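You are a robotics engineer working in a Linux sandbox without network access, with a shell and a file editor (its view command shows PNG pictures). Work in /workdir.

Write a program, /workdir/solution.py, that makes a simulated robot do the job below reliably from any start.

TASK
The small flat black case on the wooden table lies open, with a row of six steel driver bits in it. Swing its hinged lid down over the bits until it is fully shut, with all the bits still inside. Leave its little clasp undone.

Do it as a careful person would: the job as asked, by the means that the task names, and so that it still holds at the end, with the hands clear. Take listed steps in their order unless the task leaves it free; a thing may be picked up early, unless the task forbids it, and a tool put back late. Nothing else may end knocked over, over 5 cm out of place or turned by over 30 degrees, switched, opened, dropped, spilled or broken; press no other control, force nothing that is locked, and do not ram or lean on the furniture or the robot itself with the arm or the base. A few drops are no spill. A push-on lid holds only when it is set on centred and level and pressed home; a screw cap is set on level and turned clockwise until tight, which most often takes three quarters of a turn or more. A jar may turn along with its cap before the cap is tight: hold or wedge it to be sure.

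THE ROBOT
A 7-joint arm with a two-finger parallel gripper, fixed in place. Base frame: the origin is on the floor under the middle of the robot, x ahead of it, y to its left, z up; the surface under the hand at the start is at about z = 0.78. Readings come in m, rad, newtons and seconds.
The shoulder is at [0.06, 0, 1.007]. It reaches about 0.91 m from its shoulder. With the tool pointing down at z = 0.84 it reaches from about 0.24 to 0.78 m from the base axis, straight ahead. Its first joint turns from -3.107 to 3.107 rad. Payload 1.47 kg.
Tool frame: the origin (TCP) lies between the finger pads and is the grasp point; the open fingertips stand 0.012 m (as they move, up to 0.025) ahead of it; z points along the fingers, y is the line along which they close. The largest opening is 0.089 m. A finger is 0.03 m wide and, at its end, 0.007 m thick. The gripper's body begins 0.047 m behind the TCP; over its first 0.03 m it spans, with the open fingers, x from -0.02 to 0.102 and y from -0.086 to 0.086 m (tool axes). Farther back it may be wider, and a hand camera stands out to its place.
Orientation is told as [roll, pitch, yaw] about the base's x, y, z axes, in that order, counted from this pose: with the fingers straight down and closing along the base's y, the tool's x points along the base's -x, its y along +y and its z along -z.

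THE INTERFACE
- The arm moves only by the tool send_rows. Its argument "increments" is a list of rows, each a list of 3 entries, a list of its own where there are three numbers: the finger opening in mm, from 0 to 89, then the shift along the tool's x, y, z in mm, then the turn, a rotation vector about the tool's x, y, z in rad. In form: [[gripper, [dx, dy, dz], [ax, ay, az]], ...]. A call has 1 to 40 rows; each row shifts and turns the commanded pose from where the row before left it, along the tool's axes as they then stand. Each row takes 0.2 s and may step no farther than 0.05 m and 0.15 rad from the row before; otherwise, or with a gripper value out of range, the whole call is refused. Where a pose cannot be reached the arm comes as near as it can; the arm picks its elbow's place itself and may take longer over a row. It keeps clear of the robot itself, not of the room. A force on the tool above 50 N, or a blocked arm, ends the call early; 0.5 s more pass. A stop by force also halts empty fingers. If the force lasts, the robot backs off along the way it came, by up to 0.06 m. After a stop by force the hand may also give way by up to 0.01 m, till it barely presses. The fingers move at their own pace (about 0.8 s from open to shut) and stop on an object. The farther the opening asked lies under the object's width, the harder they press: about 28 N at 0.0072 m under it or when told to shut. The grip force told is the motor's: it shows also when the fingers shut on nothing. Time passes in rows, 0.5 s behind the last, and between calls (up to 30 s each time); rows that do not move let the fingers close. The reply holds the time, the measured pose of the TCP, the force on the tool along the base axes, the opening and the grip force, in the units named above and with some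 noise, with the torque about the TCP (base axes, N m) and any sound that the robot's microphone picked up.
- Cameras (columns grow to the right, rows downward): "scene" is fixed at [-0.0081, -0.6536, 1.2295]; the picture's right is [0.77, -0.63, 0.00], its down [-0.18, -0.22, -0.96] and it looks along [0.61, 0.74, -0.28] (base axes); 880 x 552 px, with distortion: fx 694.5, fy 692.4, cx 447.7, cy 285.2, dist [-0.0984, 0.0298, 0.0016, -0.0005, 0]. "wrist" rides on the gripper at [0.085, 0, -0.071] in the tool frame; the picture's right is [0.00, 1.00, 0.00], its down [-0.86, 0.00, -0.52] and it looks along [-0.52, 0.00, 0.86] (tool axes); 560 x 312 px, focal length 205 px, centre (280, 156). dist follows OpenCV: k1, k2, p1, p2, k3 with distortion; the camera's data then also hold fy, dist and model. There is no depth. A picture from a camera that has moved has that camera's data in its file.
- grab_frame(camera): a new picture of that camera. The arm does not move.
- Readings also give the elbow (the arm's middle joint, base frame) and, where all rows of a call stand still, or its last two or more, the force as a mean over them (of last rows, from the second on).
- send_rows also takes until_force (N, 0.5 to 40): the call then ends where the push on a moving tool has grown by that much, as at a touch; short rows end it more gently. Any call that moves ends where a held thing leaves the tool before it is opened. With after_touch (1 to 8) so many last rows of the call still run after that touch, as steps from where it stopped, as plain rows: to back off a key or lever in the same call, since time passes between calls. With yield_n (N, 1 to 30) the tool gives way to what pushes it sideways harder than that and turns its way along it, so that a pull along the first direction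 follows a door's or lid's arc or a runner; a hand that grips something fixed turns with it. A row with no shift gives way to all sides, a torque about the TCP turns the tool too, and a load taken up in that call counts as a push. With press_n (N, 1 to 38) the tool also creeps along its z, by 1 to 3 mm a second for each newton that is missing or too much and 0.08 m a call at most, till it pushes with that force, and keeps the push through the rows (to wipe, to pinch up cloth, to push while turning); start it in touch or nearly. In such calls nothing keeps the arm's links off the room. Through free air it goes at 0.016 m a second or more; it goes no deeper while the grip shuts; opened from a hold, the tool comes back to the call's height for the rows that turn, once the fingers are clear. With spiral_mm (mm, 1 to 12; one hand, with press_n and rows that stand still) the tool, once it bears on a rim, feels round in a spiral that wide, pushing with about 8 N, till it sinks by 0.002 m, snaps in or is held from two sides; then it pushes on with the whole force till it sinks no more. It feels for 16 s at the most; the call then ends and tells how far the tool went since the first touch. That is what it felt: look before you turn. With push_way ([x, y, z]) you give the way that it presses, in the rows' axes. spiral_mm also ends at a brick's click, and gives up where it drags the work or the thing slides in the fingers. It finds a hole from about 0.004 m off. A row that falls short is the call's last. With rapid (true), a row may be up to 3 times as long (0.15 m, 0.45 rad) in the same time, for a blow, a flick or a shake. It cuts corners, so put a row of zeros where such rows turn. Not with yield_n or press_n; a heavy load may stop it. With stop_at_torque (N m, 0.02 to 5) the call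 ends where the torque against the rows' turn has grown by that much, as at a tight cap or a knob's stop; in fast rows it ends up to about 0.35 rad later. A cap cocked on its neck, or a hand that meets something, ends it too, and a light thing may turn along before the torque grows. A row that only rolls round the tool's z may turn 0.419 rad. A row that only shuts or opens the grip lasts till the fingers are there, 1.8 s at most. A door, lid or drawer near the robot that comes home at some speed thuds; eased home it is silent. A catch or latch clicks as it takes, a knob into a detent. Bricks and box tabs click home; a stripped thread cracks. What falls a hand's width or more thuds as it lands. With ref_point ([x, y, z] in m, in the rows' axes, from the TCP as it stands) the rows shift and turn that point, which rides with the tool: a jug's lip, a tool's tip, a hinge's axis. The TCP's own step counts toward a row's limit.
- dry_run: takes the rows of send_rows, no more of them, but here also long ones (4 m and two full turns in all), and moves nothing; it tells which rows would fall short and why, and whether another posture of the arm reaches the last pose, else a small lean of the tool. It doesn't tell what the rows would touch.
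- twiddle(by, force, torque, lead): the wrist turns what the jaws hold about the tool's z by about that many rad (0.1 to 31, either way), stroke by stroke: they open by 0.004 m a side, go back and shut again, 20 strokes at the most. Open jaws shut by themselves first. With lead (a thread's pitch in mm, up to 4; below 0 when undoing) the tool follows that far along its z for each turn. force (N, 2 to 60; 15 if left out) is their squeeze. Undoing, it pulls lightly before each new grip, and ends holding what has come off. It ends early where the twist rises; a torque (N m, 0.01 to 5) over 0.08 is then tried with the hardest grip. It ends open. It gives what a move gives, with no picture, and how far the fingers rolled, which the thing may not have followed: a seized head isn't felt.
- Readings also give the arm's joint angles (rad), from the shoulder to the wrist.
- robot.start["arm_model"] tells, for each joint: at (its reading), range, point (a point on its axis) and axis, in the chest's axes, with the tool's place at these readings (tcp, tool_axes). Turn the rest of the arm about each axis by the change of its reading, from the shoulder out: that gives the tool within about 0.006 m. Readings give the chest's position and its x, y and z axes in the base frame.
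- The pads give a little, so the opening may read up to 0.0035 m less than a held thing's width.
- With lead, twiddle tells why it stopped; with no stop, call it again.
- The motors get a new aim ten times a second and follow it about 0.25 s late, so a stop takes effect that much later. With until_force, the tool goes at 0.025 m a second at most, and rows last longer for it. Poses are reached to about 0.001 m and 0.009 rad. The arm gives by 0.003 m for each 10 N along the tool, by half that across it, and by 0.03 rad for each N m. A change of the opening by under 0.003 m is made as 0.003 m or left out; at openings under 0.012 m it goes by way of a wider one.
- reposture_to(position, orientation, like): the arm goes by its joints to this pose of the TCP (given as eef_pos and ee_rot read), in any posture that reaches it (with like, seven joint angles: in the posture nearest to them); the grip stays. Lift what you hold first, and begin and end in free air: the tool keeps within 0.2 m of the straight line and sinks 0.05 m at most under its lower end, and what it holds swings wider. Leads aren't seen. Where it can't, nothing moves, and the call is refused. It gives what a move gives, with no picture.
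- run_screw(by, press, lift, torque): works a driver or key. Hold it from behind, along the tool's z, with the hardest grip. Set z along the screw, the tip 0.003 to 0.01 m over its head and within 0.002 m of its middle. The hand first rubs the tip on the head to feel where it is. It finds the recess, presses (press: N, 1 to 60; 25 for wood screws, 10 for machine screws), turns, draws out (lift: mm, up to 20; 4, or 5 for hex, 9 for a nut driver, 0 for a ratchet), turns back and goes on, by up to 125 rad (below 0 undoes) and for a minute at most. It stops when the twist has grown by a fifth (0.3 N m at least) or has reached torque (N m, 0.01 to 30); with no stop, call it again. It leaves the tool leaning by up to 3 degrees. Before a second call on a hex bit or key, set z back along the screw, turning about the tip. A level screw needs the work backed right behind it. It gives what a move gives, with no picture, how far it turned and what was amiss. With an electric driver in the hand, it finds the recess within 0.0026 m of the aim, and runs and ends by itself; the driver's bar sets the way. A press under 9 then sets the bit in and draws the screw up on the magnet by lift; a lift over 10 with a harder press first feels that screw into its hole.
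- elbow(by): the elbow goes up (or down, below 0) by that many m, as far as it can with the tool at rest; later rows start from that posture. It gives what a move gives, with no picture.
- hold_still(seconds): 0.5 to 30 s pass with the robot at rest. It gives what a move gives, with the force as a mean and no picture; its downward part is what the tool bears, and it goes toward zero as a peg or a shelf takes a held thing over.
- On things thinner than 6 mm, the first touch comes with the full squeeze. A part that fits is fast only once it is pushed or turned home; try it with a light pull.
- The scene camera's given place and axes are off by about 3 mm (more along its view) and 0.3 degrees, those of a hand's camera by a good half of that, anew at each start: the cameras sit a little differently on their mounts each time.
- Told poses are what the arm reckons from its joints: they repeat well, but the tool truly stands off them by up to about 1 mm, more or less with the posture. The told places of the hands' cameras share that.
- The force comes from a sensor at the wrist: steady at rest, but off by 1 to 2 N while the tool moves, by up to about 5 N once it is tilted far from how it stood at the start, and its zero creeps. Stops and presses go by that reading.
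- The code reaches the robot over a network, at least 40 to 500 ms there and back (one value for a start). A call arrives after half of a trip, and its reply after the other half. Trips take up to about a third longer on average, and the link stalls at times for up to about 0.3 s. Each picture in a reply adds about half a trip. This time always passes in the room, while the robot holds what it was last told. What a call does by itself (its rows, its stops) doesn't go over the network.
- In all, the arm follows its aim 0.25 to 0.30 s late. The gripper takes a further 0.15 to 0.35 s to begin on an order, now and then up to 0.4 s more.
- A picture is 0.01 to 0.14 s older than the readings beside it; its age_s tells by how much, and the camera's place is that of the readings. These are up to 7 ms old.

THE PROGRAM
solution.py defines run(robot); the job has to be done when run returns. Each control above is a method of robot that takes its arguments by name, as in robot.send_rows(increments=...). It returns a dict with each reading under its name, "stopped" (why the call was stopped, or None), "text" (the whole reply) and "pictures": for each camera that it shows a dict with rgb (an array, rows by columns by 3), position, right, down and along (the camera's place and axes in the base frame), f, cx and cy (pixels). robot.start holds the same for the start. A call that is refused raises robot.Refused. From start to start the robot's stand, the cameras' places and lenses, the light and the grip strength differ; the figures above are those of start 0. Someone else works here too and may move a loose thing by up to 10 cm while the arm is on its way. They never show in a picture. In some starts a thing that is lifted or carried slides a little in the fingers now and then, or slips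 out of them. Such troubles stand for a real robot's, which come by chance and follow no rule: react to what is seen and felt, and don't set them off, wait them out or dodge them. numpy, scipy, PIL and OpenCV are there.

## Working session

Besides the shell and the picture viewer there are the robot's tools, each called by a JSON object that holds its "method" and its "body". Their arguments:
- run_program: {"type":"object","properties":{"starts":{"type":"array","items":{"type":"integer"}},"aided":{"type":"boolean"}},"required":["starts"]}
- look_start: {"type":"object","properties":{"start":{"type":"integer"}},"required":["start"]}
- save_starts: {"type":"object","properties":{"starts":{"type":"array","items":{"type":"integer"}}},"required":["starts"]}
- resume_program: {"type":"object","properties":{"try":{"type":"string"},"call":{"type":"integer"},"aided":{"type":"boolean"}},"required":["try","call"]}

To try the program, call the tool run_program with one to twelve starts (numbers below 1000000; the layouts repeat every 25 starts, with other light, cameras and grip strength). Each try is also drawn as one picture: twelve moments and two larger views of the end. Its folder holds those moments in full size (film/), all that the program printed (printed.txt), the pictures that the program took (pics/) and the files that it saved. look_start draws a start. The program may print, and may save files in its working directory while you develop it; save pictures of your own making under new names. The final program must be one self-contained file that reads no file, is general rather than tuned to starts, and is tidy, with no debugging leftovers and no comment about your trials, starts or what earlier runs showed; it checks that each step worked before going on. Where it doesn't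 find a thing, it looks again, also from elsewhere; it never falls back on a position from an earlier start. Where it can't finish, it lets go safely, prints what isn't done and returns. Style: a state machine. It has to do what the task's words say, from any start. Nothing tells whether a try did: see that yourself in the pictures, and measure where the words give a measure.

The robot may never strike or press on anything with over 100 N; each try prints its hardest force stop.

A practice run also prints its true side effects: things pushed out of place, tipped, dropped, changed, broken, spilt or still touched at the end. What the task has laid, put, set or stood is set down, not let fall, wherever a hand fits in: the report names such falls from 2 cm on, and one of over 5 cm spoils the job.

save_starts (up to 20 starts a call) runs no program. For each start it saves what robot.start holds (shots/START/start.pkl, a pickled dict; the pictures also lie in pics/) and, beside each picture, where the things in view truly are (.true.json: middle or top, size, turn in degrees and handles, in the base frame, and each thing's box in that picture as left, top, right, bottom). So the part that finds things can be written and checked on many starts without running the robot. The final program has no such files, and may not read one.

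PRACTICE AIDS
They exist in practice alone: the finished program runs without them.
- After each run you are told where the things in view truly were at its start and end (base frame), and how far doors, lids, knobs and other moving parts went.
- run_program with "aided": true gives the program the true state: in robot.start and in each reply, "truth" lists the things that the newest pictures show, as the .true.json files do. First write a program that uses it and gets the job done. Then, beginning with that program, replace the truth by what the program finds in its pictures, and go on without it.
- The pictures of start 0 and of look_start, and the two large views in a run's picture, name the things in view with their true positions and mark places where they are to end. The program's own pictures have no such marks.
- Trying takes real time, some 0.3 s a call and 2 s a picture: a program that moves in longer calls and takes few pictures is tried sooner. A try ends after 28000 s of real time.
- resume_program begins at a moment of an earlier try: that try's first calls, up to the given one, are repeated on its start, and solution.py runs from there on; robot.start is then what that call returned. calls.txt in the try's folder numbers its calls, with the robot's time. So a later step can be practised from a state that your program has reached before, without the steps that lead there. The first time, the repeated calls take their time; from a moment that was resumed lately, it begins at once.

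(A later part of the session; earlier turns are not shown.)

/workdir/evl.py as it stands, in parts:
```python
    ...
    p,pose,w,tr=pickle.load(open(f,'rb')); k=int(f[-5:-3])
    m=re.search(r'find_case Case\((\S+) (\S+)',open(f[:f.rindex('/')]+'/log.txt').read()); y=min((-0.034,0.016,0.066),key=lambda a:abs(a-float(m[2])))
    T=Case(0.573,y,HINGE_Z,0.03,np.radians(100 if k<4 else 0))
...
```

{"method": "run_program", "body": {"starts": [4,5,7,8,9,10,11], "aided": true}}

```text
start 4: the program ran to its end; ended at 82 s after 37 calls; force stops 0; side effects: bit case was pushed out of place; picture: runs/010_start4/film.png
truly, at the start (base frame, m): bit case lid middle [0.573, 0.054, 0.836], turned to 100.0 degrees (shut 0.0, open 100.0); star driver bit middle [0.517, 0.105, 0.787], turned 96.0 degrees; cross driver bit middle [0.539, 0.104, 0.787], turned 92.0 degrees; flat driver bit middle [0.561, 0.102, 0.787], turned 88.0 degrees; ribbed bit case middle [0.572, 0.106, 0.789], turned 92.0 degrees; star driver bit middle [0.583, 0.107, 0.787], turned 96.0 degrees; bit case clasp middle [0.571, 0.154, 0.786], turned to 85.0 degrees (shut 0.0, open 85.0); chair-end toolbox latch middle [0.695, 0.055, 0.873], turned to 165.0 degrees (shut 0.0, open 165.0); cross driver bit middle [0.605, 0.106, 0.787], turned 92.0 degrees; flat driver bit middle [0.627, 0.104, 0.787], turned 88.0 degrees; drill box middle [0.722, 0.128, 0.846], turned 117.0 degrees; 8 mm chrome socket middle [0.711, 0.171, 0.807], turned 92.0 degrees; cloth tape roll middle [0.728, 0.097, 0.809], turned 90.0 degrees; 9 mm chrome socket middle [0.711, 0.192, 0.807], turned 92.0 degrees; 10 mm chrome socket middle [0.71, 0.213, 0.807], turned 92.0 degrees; large adjustable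 wrench jaw middle [0.716, -0.045, 0.796], slid to 0.032 (shut 0.0, open 0.044)
truly, at the end (base frame, m): bit case lid middle [0.489, 0.171, 0.803], turned to -0.0 degrees (shut 0.0, open 100.0); ribbed bit case middle [0.488, 0.173, 0.789], turned 112.0 degrees; bit case clasp middle [0.471, 0.217, 0.786], turned to 85.0 degrees (shut 0.0, open 85.0); chair-end toolbox latch middle [0.695, 0.055, 0.873], turned to 165.0 degrees (shut 0.0, open 165.0); drill box middle [0.722, 0.128, 0.846], turned 117.0 degrees; 8 mm chrome socket middle [0.711, 0.171, 0.807], turned 92.0 degrees; 9 mm chrome socket middle [0.711, 0.192, 0.807], turned 92.0 degrees; 10 mm chrome socket middle [0.71, 0.213, 0.807], turned 92.0 degrees; 11 mm chrome socket middle [0.709, 0.234, 0.807], turned 92.0 degrees; cloth tape roll middle [0.728, 0.097, 0.809], turned 90.0 degrees; rivet box middle [0.763, 0.179, 0.797], turned 85.0 degrees; cable clip bag middle [0.797, 0.09, 0.841], turned 179.0 degrees; screw box middle [0.803, 0.096, 0.802], turned -180.0 degrees; rubber mallet middle [0.907, 0.187, 0.828], turned 173.0 degrees; rag middle [0.621, 0.494, 0.793], its own corners [[0.597, 0.432, 0.781], [0.498, 0.535, 0.794], [0.596, 0.515, 0.805], [0.755, 0.425, 0.781]], 27% lying open; 19 mm impact socket middle [0.825, 0.147, 0.797], turned -175.0 degrees
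truly, parts that move: bit case lid turns from 0 (shut) to 100 (open) degrees: 100 at the start, -0 to 100 on the way, -0 at the end; bit case clasp turns from 0 (shut) to 85 (open) degrees: 85 at the start, 85 to 85 on the way, 85 at the end; chair-end toolbox latch turns from 0 (shut) to 165 (open) degrees: 165 at the start, 165 to 165 on the way, 165 at the end; large adjustable wrench jaw slides from 0 (shut) to 44 (open) mm: 32 at the start, 32 to 32 on the way, 32 at the end; large adjustable wrench worm turns from 0 (shut) to 2555 (open) degrees: 1858.1 at the start, 1858.1 to 1858.1 on the way, 1858.1 at the end
The lid is shut and the hand is clear.

start 5: the program ran to its end; ended at 86 s after 45 calls; force stops 0; side effects: none; picture: runs/010_start5/film.png
truly, at the start (base frame, m): bit case lid middle [0.573, 0.004, 0.836], turned to 100.0 degrees (shut 0.0, open 100.0); star driver bit middle [0.517, 0.055, 0.787], turned 96.0 degrees; cross driver bit middle [0.539, 0.054, 0.787], turned 92.0 degrees; flat driver bit middle [0.561, 0.052, 0.787], turned 88.0 degrees; ribbed bit case middle [0.572, 0.056, 0.789], turned 92.0 degrees; bit case clasp middle [0.571, 0.104, 0.786], turned to 85.0 degrees (shut 0.0, open 85.0); star driver bit middle [0.583, 0.057, 0.787], turned 96.0 degrees; cross driver bit middle [0.605, 0.056, 0.787], turned 92.0 degrees; chair-end toolbox latch middle [0.695, 0.005, 0.873], turned to 165.0 degrees (shut 0.0, open 165.0); flat driver bit middle [0.627, 0.054, 0.787], turned 88.0 degrees; drill box middle [0.722, 0.078, 0.846], turned 117.0 degrees
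truly, at the end (base frame, m): bit case lid middle [0.561, 0.101, 0.803], turned to -0.0 degrees (shut 0.0, open 100.0); ribbed bit case middle [0.561, 0.103, 0.789], turned 66.0 degrees; bit case clasp middle [0.581, 0.146, 0.786], turned to 85.0 degrees (shut 0.0, open 85.0); chair-end toolbox latch middle [0.695, 0.005, 0.873], turned to 165.0 degrees (shut 0.0, open 165.0); drill box middle [0.722, 0.078, 0.846], turned 117.0 degrees; 8 mm chrome socket middle [0.711, 0.121, 0.807], turned 92.0 degrees; 9 mm chrome socket middle [0.711, 0.142, 0.807], turned 92.0 degrees; 10 mm chrome socket middle [0.71, 0.163, 0.807], turned 92.0 degrees; cloth tape roll middle [0.728, 0.047, 0.809], turned 90.0 degrees; rivet box middle [0.763, 0.129, 0.797], turned 85.0 degrees; cable clip bag middle [0.797, 0.04, 0.841], turned 179.0 degrees; rubber mallet middle [0.907, 0.137, 0.828], turned 173.0 degrees; screw box middle [0.803, 0.046, 0.802], turned -180.0 degrees; 19 mm impact socket middle [0.825, 0.097, 0.797], turned -175.0 degrees; rag middle [0.621, 0.444, 0.793], its own corners [[0.597, 0.382, 0.781], [0.498, 0.485, 0.794], [0.596, 0.465, 0.805], [0.755, 0.375, 0.781]], 27% lying open; combination pliers arm middle [0.889, 0.102, 0.811], turned to 0.0 degrees (shut 0.0, open 38.0)
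truly, parts that move: bit case lid turns from 0 (shut) to 100 (open) degrees: 100 at the start, -0 to 100 on the way, -0 at the end; bit case clasp turns from 0 (shut) to 85 (open) degrees: 85 at the start, 85 to 85 on the way, 85 at the end; chair-end toolbox latch turns from 0 (shut) to 165 (open) degrees: 165 at the start, 165 to 165 on the way, 165 at the end; combination pliers arm turns from 0 (shut) to 38 (open) degrees: 0 at the start, 0 to 0 on the way, 0 at the end
The lid is shut and the hand is clear.

start 7: the program ran to its end; ended at 81 s after 44 calls; force stops 0; side effects: bit case was pushed out of place; picture: runs/010_start7/film.png
truly, at the start (base frame, m): bit case lid middle [0.573, 0.054, 0.836], turned to 100.0 degrees (shut 0.0, open 100.0); star driver bit middle [0.517, 0.105, 0.787], turned 96.0 degrees; cross driver bit middle [0.539, 0.104, 0.787], turned 92.0 degrees; flat driver bit middle [0.561, 0.102, 0.787], turned 88.0 degrees; ribbed bit case middle [0.572, 0.106, 0.789], turned 92.0 degrees; star driver bit middle [0.583, 0.107, 0.787], turned 96.0 degrees; bit case clasp middle [0.571, 0.154, 0.786], turned to 85.0 degrees (shut 0.0, open 85.0); cross driver bit middle [0.605, 0.106, 0.787], turned 92.0 degrees; chair-end toolbox latch middle [0.695, 0.055, 0.873], turned to 165.0 degrees (shut 0.0, open 165.0); flat driver bit middle [0.627, 0.104, 0.787], turned 88.0 degrees; drill box middle [0.722, 0.128, 0.846], turned 117.0 degrees; cloth tape roll middle [0.728, 0.097, 0.809], turned 90.0 degrees
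truly, at the end (base frame, m): bit case lid middle [0.473, 0.105, 0.803], turned to -0.0 degrees (shut 0.0, open 100.0); ribbed bit case middle [0.473, 0.106, 0.789], turned 92.0 degrees; bit case clasp middle [0.472, 0.154, 0.786], turned to 85.0 degrees (shut 0.0, open 85.0); chair-end toolbox latch middle [0.695, 0.055, 0.873], turned to 165.0 degrees (shut 0.0, open 165.0); drill box middle [0.722, 0.128, 0.846], turned 117.0 degrees; cloth tape roll middle [0.728, 0.097, 0.809], turned 90.0 degrees; rivet box middle [0.763, 0.179, 0.797], turned 85.0 degrees; cable clip bag middle [0.797, 0.09, 0.841], turned 179.0 degrees; screw box middle [0.803, 0.096, 0.802], turned -180.0 degrees; rubber mallet middle [0.907, 0.187, 0.828], turned 173.0 degrees; 19 mm impact socket middle [0.825, 0.147, 0.797], turned -175.0 degrees; rag middle [0.621, 0.494, 0.793], its own corners [[0.597, 0.432, 0.781], [0.498, 0.535, 0.794], [0.596, 0.515, 0.805], [0.755, 0.425, 0.781]], 27% lying open
truly, parts that move: bit case lid turns from 0 (shut) to 100 (open) degrees: 100 at the start, -0 to 100 on the way, -0 at the end; bit case clasp turns from 0 (shut) to 85 (open) degrees: 85 at the start, 85 to 85 on the way, 85 at the end; chair-end toolbox latch turns from 0 (shut) to 165 (open) degrees: 165 at the start, 165 to 165 on the way, 165 at the end
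The lid is shut and the hand is clear.

start 8: the program ran to its end; ended at 85 s after 45 calls; force stops 0; side effects: bit case was pushed out of place; picture: runs/010_start8/film.png
truly, at the start (base frame, m): bit case lid middle [0.573, 0.004, 0.836], turned to 100.0 degrees (shut 0.0, open 100.0); star driver bit middle [0.517, 0.055, 0.787], turned 96.0 degrees; cross driver bit middle [0.539, 0.054, 0.787], turned 92.0 degrees; flat driver bit middle [0.561, 0.052, 0.787], turned 88.0 degrees; ribbed bit case middle [0.572, 0.056, 0.789], turned 92.0 degrees; chair-end toolbox latch middle [0.695, 0.005, 0.873], turned to 165.0 degrees (shut 0.0, open 165.0); star driver bit middle [0.583, 0.057, 0.787], turned 96.0 degrees; bit case clasp middle [0.571, 0.104, 0.786], turned to 85.0 degrees (shut 0.0, open 85.0); cross driver bit middle [0.605, 0.056, 0.787], turned 92.0 degrees; flat driver bit middle [0.627, 0.054, 0.787], turned 88.0 degrees; drill box middle [0.722, 0.078, 0.846], turned 117.0 degrees
truly, at the end (base frame, m): bit case lid middle [0.48, 0.014, 0.803], turned to -0.0 degrees (shut 0.0, open 100.0); ribbed bit case middle [0.48, 0.015, 0.789], turned 91.0 degrees; bit case clasp middle [0.479, 0.063, 0.786], turned to 85.0 degrees (shut 0.0, open 85.0); chair-end toolbox latch middle [0.695, 0.005, 0.873], turned to 165.0 degrees (shut 0.0, open 165.0); drill box middle [0.722, 0.078, 0.846], turned 117.0 degrees; cloth tape roll middle [0.728, 0.047, 0.809], turned 90.0 degrees; cable clip bag middle [0.797, 0.04, 0.841], turned 179.0 degrees; rivet box middle [0.763, 0.129, 0.797], turned 85.0 degrees; screw box middle [0.803, 0.046, 0.802], turned -180.0 degrees; rubber mallet middle [0.907, 0.137, 0.828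], turned 173.0 degrees; 19 mm impact socket middle [0.825, 0.097, 0.797], turned -175.0 degrees; large adjustable wrench middle [0.86, -0.134, 0.794], turned 176.0 degrees
truly, parts that move: bit case lid turns from 0 (shut) to 100 (open) degrees: 100 at the start, -0 to 100 on the way, -0 at the end; chair-end toolbox latch turns from 0 (shut) to 165 (open) degrees: 165 at the start, 165 to 165 on the way, 165 at the end; bit case clasp turns from 0 (shut) to 85 (open) degrees: 85 at the start, 85 to 85 on the way, 85 at the end; large adjustable wrench jaw slides from 0 (shut) to 44 (open) mm: 32 at the start, 32 to 32 on the way, 32 at the end; medium adjustable wrench jaw slides from 0 (shut) to 35 (open) mm: 20.8 at the start, 20.8 to 20.8 on the way, 20.8 at the end; medium adjustable wrench worm turns from 0 (shut) to 2555 (open) degrees: 1509.7 at the start, 1509.7 to 1509.7 on the way, 1509.7 at the end
The lid is shut and the hand is clear.

start 9: the program ran to its end; ended at 86 s after 47 calls; force stops 0; side effects: bit case was pushed out of place; picture: runs/010_start9/film.png
truly, at the start (base frame, m): bit case lid middle [0.573, -0.046, 0.836], turned to 100.0 degrees (shut 0.0, open 100.0); star driver bit middle [0.517, 0.005, 0.787], turned 96.0 degrees; chair-end toolbox latch middle [0.695, -0.045, 0.873], turned to 165.0 degrees (shut 0.0, open 165.0); cross driver bit middle [0.539, 0.004, 0.787], turned 92.0 degrees; flat driver bit middle [0.561, 0.002, 0.787], turned 88.0 degrees; ribbed bit case middle [0.572, 0.006, 0.789], turned 92.0 degrees; star driver bit middle [0.583, 0.007, 0.787], turned 96.0 degrees; cross driver bit middle [0.605, 0.006, 0.787], turned 92.0 degrees; bit case clasp middle [0.571,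 0.054, 0.786], turned to 85.0 degrees (shut 0.0, open 85.0); flat driver bit middle [0.627, 0.004, 0.787], turned 88.0 degrees; large adjustable wrench jaw middle [0.716, -0.145, 0.796], slid to 0.032 (shut 0.0, open 0.044); drill box middle [0.722, 0.028, 0.846], turned 117.0 degrees; cloth tape roll middle [0.728, -0.003, 0.809], turned 90.0 degrees; large adjustable wrench worm middle [0.744, -0.167, 0.796], turned to 1858.1 degrees (shut 0.0, open 2555.0); medium adjustable wrench jaw middle [0.728, -0.241, 0.794], slid to 0.0208 (shut 0.0, open 0.035)
truly, at the end (base frame, m): bit case lid middle [0.58, 0.083, 0.803], turned to -0.0 degrees (shut 0.0, open 100.0); ribbed bit case middle [0.58, 0.085, 0.789], turned 103.0 degrees; bit case clasp middle [0.569, 0.131, 0.786], turned to 85.0 degrees (shut 0.0, open 85.0); chair-end toolbox latch middle [0.695, -0.045, 0.873], turned to 165.0 degrees (shut 0.0, open 165.0); drill box middle [0.722, 0.028, 0.846], turned 117.0 degrees; 9 mm chrome socket middle [0.711, 0.092, 0.807], turned 92.0 degrees; 8 mm chrome socket middle [0.711, 0.071, 0.807], turned 92.0 degrees; 10 mm chrome socket middle [0.71, 0.113, 0.807], turned 92.0 degrees; 11 mm chrome socket middle [0.709, 0.134, 0.807], turned 92.0 degrees; 12 mm chrome socket middle [0.708, 0.155, 0.807], turned 92.0 degrees; cloth tape roll middle [0.728, -0.003, 0.809], turned 90.0 degrees; rivet box middle [0.763, 0.079, 0.797], turned 85.0 degrees; cable clip bag middle [0.797, -0.01, 0.841], turned 179.0 degrees; rubber mallet middle [0.907, 0.087, 0.828], turned 173.0 degrees; screw box middle [0.803, -0.004, 0.802], turned -180.0 degrees; 19 mm impact socket middle [0.825, 0.047, 0.797], turned -175.0 degrees
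truly, parts that move: bit case lid turns from 0 (shut) to 100 (open) degrees: 100 at the start, -0 to 100 on the way, -0 at the end; chair-end toolbox latch turns from 0 (shut) to 165 (open) degrees: 165 at the start, 165 to 165 on the way, 165 at the end; bit case clasp turns from 0 (shut) to 85 (open) degrees: 85 at the start, 85 to 85 on the way, 85 at the end; large adjustable wrench jaw slides from 0 (shut) to 44 (open) mm: 32 at the start, 32 to 32 on the way, 32 at the end; large adjustable wrench worm turns from 0 (shut) to 2555 (open) degrees: 1858.1 at the start, 1858.1 to 1858.1 on the way, 1858.1 at the end; medium adjustable wrench jaw slides from 0 (shut) to 35 (open) mm: 20.8 at the start, 20.8 to 20.8 on the way, 20.8 at the end
The lid is shut and the hand is clear.

start 10: the program ran to its end; ended at 85 s after 42 calls; force stops 0; side effects: bit case was pushed out of place; picture: runs/010_start10/film.png
truly, at the start (base frame, m): bit case lid middle [0.573, 0.054, 0.836], turned to 100.0 degrees (shut 0.0, open 100.0); star driver bit middle [0.517, 0.105, 0.787], turned 96.0 degrees; cross driver bit middle [0.539, 0.104, 0.787], turned 92.0 degrees; flat driver bit middle [0.561, 0.102, 0.787], turned 88.0 degrees; ribbed bit case middle [0.572, 0.106, 0.789], turned 92.0 degrees; star driver bit middle [0.583, 0.107, 0.787], turned 96.0 degrees; chair-end toolbox latch middle [0.695, 0.055, 0.873], turned to 165.0 degrees (shut 0.0, open 165.0); cross driver bit middle [0.605, 0.106, 0.787], turned 92.0 degrees; bit case clasp middle [0.571, 0.154, 0.786], turned to 85.0 degrees (shut 0.0, open 85.0); flat driver bit middle [0.627, 0.104, 0.787], turned 88.0 degrees; drill box middle [0.722, 0.128, 0.846], turned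 117.0 degrees; cloth tape roll middle [0.728, 0.097, 0.809], turned 90.0 degrees; large adjustable wrench worm middle [0.744, -0.067, 0.796], turned to 1858.1 degrees (shut 0.0, open 2555.0); cable clip bag middle [0.797, 0.09, 0.841], turned 179.0 degrees; rivet box middle [0.763, 0.179, 0.797], turned 85.0 degrees; screw box middle [0.803, 0.096, 0.802], turned -180.0 degrees
truly, at the end (base frame, m): bit case lid middle [0.472, 0.157, 0.803], turned to -0.0 degrees (shut 0.0, open 100.0); ribbed bit case middle [0.47, 0.157, 0.789], turned 151.0 degrees; bit case clasp middle [0.428, 0.18, 0.786], turned to 85.0 degrees (shut 0.0, open 85.0); chair-end toolbox latch middle [0.695, 0.055, 0.873], turned to 165.0 degrees (shut 0.0, open 165.0); drill box middle [0.722, 0.128, 0.846], turned 117.0 degrees; cloth tape roll middle [0.728, 0.097, 0.809], turned 90.0 degrees; rivet box middle [0.763, 0.179, 0.797], turned 85.0 degrees; cable clip bag middle [0.797, 0.09, 0.841], turned 179.0 degrees; screw box middle [0.803, 0.096, 0.802], turned -180.0 degrees; large adjustable wrench worm middle [0.744, -0.067, 0.796], turned to 1858.1 degrees (shut 0.0, open 2555.0); rubber mallet middle [0.907, 0.187, 0.828], turned 173.0 degrees; 19 mm impact socket middle [0.825, 0.147, 0.797], turned -175.0 degrees; rag middle [0.621, 0.494, 0.793], its own corners [[0.597, 0.432, 0.781], [0.498, 0.535, 0.794], [0.596, 0.515, 0.805], [0.755, 0.425, 0.781]], 27% lying open
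truly, parts that move: bit case lid turns from 0 (shut) to 100 (open) degrees: 100 at the start, -0 to 100 on the way, -0 at the end; chair-end toolbox latch turns from 0 (shut) to 165 (open) degrees: 165 at the start, 165 to 165 on the way, 165 at the end; bit case clasp turns from 0 (shut) to 85 (open) degrees: 85 at the start, 85 to 85 on the way, 85 at the end; large adjustable wrench worm turns from 0 (shut) to 2555 (open) degrees: 1858.1 at the start, 1858.1 to 1858.1 on the way, 1858.1 at the end; combination pliers arm turns from 0 (shut) to 38 (open) degrees: 0 at the start, 0 to 0 on the way, 0 at the end
The lid is shut and the hand is clear.

start 11: the program ran to its end; ended at 104 s after 47 calls; force stops 0; side effects: bit case was pushed out of place; picture: runs/010_start11/film.png
truly, at the start (base frame, m): bit case lid middle [0.573, 0.004, 0.836], turned to 100.0 degrees (shut 0.0, open 100.0); star driver bit middle [0.517, 0.055, 0.787], turned 96.0 degrees; chair-end toolbox latch middle [0.695, 0.004, 0.873], turned to 165.0 degrees (shut 0.0, open 165.0); cross driver bit middle [0.539, 0.054, 0.787], turned 92.0 degrees; flat driver bit middle [0.561, 0.052, 0.787], turned 87.0 degrees; ribbed bit case middle [0.572, 0.056, 0.789], turned 92.0 degrees; star driver bit middle [0.583, 0.057, 0.787], turned 96.0 degrees; cross driver bit middle [0.605, 0.055, 0.787], turned 92.0 degrees; large adjustable wrench jaw middle [0.716, -0.095, 0.796], slid to 0.032 (shut 0.0, open 0.044); flat driver bit middle [0.627, 0.054, 0.787], turned 87.0 degrees; medium adjustable wrench jaw middle [0.728, -0.192, 0.794], slid to 0.0208 (shut 0.0, open 0.035); bit case clasp middle [0.571, 0.104, 0.786], turned to 85.0 degrees (shut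 0.0, open 85.0); large adjustable wrench worm middle [0.744, -0.117, 0.796], turned to 1858.1 degrees (shut 0.0, open 2555.0); medium adjustable wrench worm middle [0.752, -0.204, 0.793], turned to 1509.7 degrees (shut 0.0, open 2555.0); drill box middle [0.722, 0.078, 0.846], turned 117.0 degrees; cloth tape roll middle [0.728, 0.047, 0.809], turned 90.0 degrees
truly, at the end (base frame, m): bit case lid middle [0.529, 0.099, 0.803], turned to -0.0 degrees (shut 0.0, open 100.0); ribbed bit case middle [0.529, 0.1, 0.789], turned 91.0 degrees; bit case clasp middle [0.528, 0.148, 0.786], turned to 85.0 degrees (shut 0.0, open 85.0); chair-end toolbox latch middle [0.695, 0.004, 0.873], turned to 165.0 degrees (shut 0.0, open 165.0); drill box middle [0.722, 0.078, 0.846], turned 117.0 degrees; cloth tape roll middle [0.728, 0.047, 0.809], turned 90.0 degrees; rivet box middle [0.763, 0.129, 0.797], turned 85.0 degrees; cable clip bag middle [0.797, 0.04, 0.841], turned 179.0 degrees; screw box middle [0.803, 0.046, 0.802], turned -180.0 degrees; rubber mallet middle [0.907, 0.136, 0.828], turned 173.0 degrees; 19 mm impact socket middle [0.825, 0.097, 0.797], turned -175.0 degrees; large adjustable wrench worm middle [0.744, -0.117, 0.796], turned to 1858.1 degrees (shut 0.0, open 2555.0); rag middle [0.621, 0.443, 0.793], its own corners [[0.597, 0.382, 0.781], [0.498, 0.485, 0.794], [0.596, 0.465, 0.805], [0.755, 0.374, 0.781]], 27% lying open; medium adjustable wrench jaw middle [0.728, -0.192, 0.794], slid to 0.0208 (shut 0.0, open 0.035); combination pliers arm middle [0.889, 0.102, 0.811], turned to 0.0 degrees (shut 0.0, open 38.0); medium adjustable wrench worm middle [0.752, -0.204, 0.793], turned to 1509.7 degrees (shut 0.0, open 2555.0)
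truly, parts that move: bit case lid turns from 0 (shut) to 100 (open) degrees: 100 at the start, -0 to 100 on the way, -0 at the end; chair-end toolbox latch turns from 0 (shut) to 165 (open) degrees: 165 at the start, 165 to 165 on the way, 165 at the end; large adjustable wrench jaw slides from 0 (shut) to 44 (open) mm: 32 at the start, 32 to 32 on the way, 32 at the end; medium adjustable wrench jaw slides from 0 (shut) to 35 (open) mm: 20.8 at the start, 20.8 to 20.8 on the way, 20.8 at the end; bit case clasp turns from 0 (shut) to 85 (open) degrees: 85 at the start, 85 to 85 on the way, 85 at the end; large adjustable wrench worm turns from 0 (shut) to 2555 (open) degrees: 1858.1 at the start, 1858.1 to 1858.1 on the way, 1858.1 at the end; medium adjustable wrench worm turns from 0 (shut) to 2555 (open) degrees: 1509.7 at the start, 1509.7 to 1509.7 on the way, 1509.7 at the end; combination pliers arm turns from 0 (shut) to 38 (open) degrees: 0 at the start, 0 to 0 on the way, 0 at the end
The lid is shut and the hand is clear.
```

```bash
cd /workdir; cat src/a_vision.py src/b_motion.py > solution.py; for d in runs/010*; do echo; echo $d; grep -v "fit_case\|@" $d/log.txt | sed 's/State\.//; s/find_case Case//; s/0.7980 //' | tr -s ' ' | tr '\n' ';'; done
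```

```text
runs/010_start10
 (0.5738 0.0657 yaw 1.7 lid 99.3);search INSPECT;== DRAG [(-0.07, 0.07, 0), (-0.07, 0.07, 45), (-0.07, 0.07, 80)];== END; find_case None;inspect SEARCH; (0.5058 0.1383 yaw 61.3 lid 89.8);search INSPECT; (0.5044 0.1377 yaw 61.3 lid 89.4);inspect HOVER; still_there True;hover STRADDLE; still_there True;straddle SWING;swing WITHDRAW;withdraw INSPECT; (0.5036 0.1377 yaw 61.6 lid 0.0);inspect PRESS;feel_lid 0.0097;feel_lid 0.0096;press WITHDRAW;withdraw INSPECT; (0.5051 0.1379 yaw 61.6 lid 0.0);inspect DONE;
runs/010_start11
 (0.5752 0.0154 yaw 1.4 lid 100.3);search INSPECT; (0.5737 0.0149 yaw 1.5 lid 99.7);inspect HOVER; still_there True;hover STRADDLE; still_there True;straddle SWING;swing WITHDRAW;withdraw INSPECT; (0.5728 0.0153 yaw 1.3 lid 0.4);inspect PRESS;== DRAG None;== END;feel_lid 0.0097;feel_lid None;press WITHDRAW;withdraw INSPECT; (0.5281 0.0597 yaw 1.0 lid 0.0);inspect INSPECT; (0.5277 0.0594 yaw 1.2 lid 0.0);inspect PRESS;feel_lid 0.0095;feel_lid 0.0093;press WITHDRAW;withdraw INSPECT; (0.5295 0.0596 yaw 1.2 lid 0.0);inspect DONE;
runs/010_start4
 (0.5727 0.0632 yaw 1.8 lid 98.8);search INSPECT;== DRAG [(-0.07, 0.07, 20)];== END; (0.5015 0.1318 yaw 21.9 lid 89.3);inspect INSPECT; (0.5019 0.1310 yaw 21.5 lid 89.5);inspect HOVER; still_there True;hover STRADDLE; still_there True;straddle SWING;swing WITHDRAW;withdraw INSPECT; (0.5011 0.1309 yaw 22.0 lid 0.0);inspect PRESS;feel_lid 0.0098;feel_lid 0.0098;press WITHDRAW;withdraw INSPECT; (0.5018 0.1314 yaw 21.8 lid 0.0);inspect DONE;
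runs/010_start5
 (0.5750 0.0142 yaw 1.2 lid 100.5);search INSPECT; (0.5735 0.0145 yaw 1.4 lid 99.7);inspect HOVER;== DRAG [(-0.02, 0.045, 0), (-0.03, 0.05, -25)];== END; still_there False;hover WITHDRAW;withdraw INSPECT; (0.5450 0.0646 yaw -23.8 lid 90.6);inspect INSPECT; (0.5438 0.0635 yaw -24.1 lid 89.1);inspect HOVER; still_there True;hover STRADDLE; still_there True;straddle SWING;swing WITHDRAW;withdraw INSPECT; (0.5438 0.0645 yaw -23.9 lid 1.2);inspect PRESS;feel_lid 0.0090;feel_lid 0.0093;press WITHDRAW;withdraw INSPECT; (0.5442 0.0650 yaw -24.0 lid 0.5);inspect DONE;
runs/010_start7
 (0.5775 0.0661 yaw 1.3 lid 98.3);search INSPECT; (0.5766 0.0666 yaw 1.5 lid 100.3);inspect HOVER; still_there True;hover STRADDLE;== DRAG [(-0.1, 0.0, 0)];== END;straddle WITHDRAW;withdraw INSPECT; (0.4746 0.0655 yaw 0.6 lid 87.7);inspect INSPECT; (0.4757 0.0658 yaw 1.2 lid 88.9);inspect HOVER; still_there True;hover STRADDLE; still_there True;straddle SWING;swing WITHDRAW;withdraw INSPECT; (0.4754 0.0668 yaw 1.8 lid 0.0);inspect PRESS;feel_lid 0.0093;feel_lid 0.0091;press WITHDRAW;withdraw INSPECT; (0.4768 0.0675 yaw 1.7 lid 0.0);inspect DONE;
runs/010_start8
 (0.5727 0.0135 yaw 0.6 lid 99.3);search INSPECT; (0.5728 0.0145 yaw 1.4 lid 98.9);inspect HOVER;== DRAG [(-0.092, 0, 0), (-0.092, -0.04, 0)];== END; still_there False;hover WITHDRAW;withdraw INSPECT; (0.4790 -0.0270 yaw 0.6 lid 88.5);inspect INSPECT; (0.4800 -0.0278 yaw 1.3 lid 89.2);inspect HOVER; still_there True;hover STRADDLE; still_there True;straddle SWING;swing WITHDRAW;withdraw INSPECT; (0.4792 -0.0272 yaw 1.2 lid 0.0);inspect PRESS;feel_lid 0.0093;feel_lid 0.0092;press WITHDRAW;withdraw INSPECT; (0.4799 -0.0268 yaw 1.1 lid 0.0);inspect DONE;
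runs/010_start9
 (0.5725 -0.0355 yaw 2.0 lid 98.3);search INSPECT; (0.5724 -0.0350 yaw 1.3 lid 99.4);inspect HOVER; still_there True;hover STRADDLE;== DRAG [(0.0, 0.03, 0), (0.015, 0.08, 12)];== END; still_there False;straddle WITHDRAW;withdraw INSPECT; (0.5873 0.0417 yaw 12.7 lid 87.9);inspect INSPECT; (0.5878 0.0429 yaw 13.0 lid 87.5);inspect HOVER; still_there True;hover STRADDLE; still_there True;straddle SWING;swing WITHDRAW;withdraw INSPECT; (0.5865 0.0434 yaw 12.7 lid 0.0);inspect PRESS;feel_lid 0.0087;feel_lid 0.0087;press WITHDRAW;withdraw INSPECT; (0.5870 0.0441 yaw 12.4 lid 0.0);inspect DONE;
```

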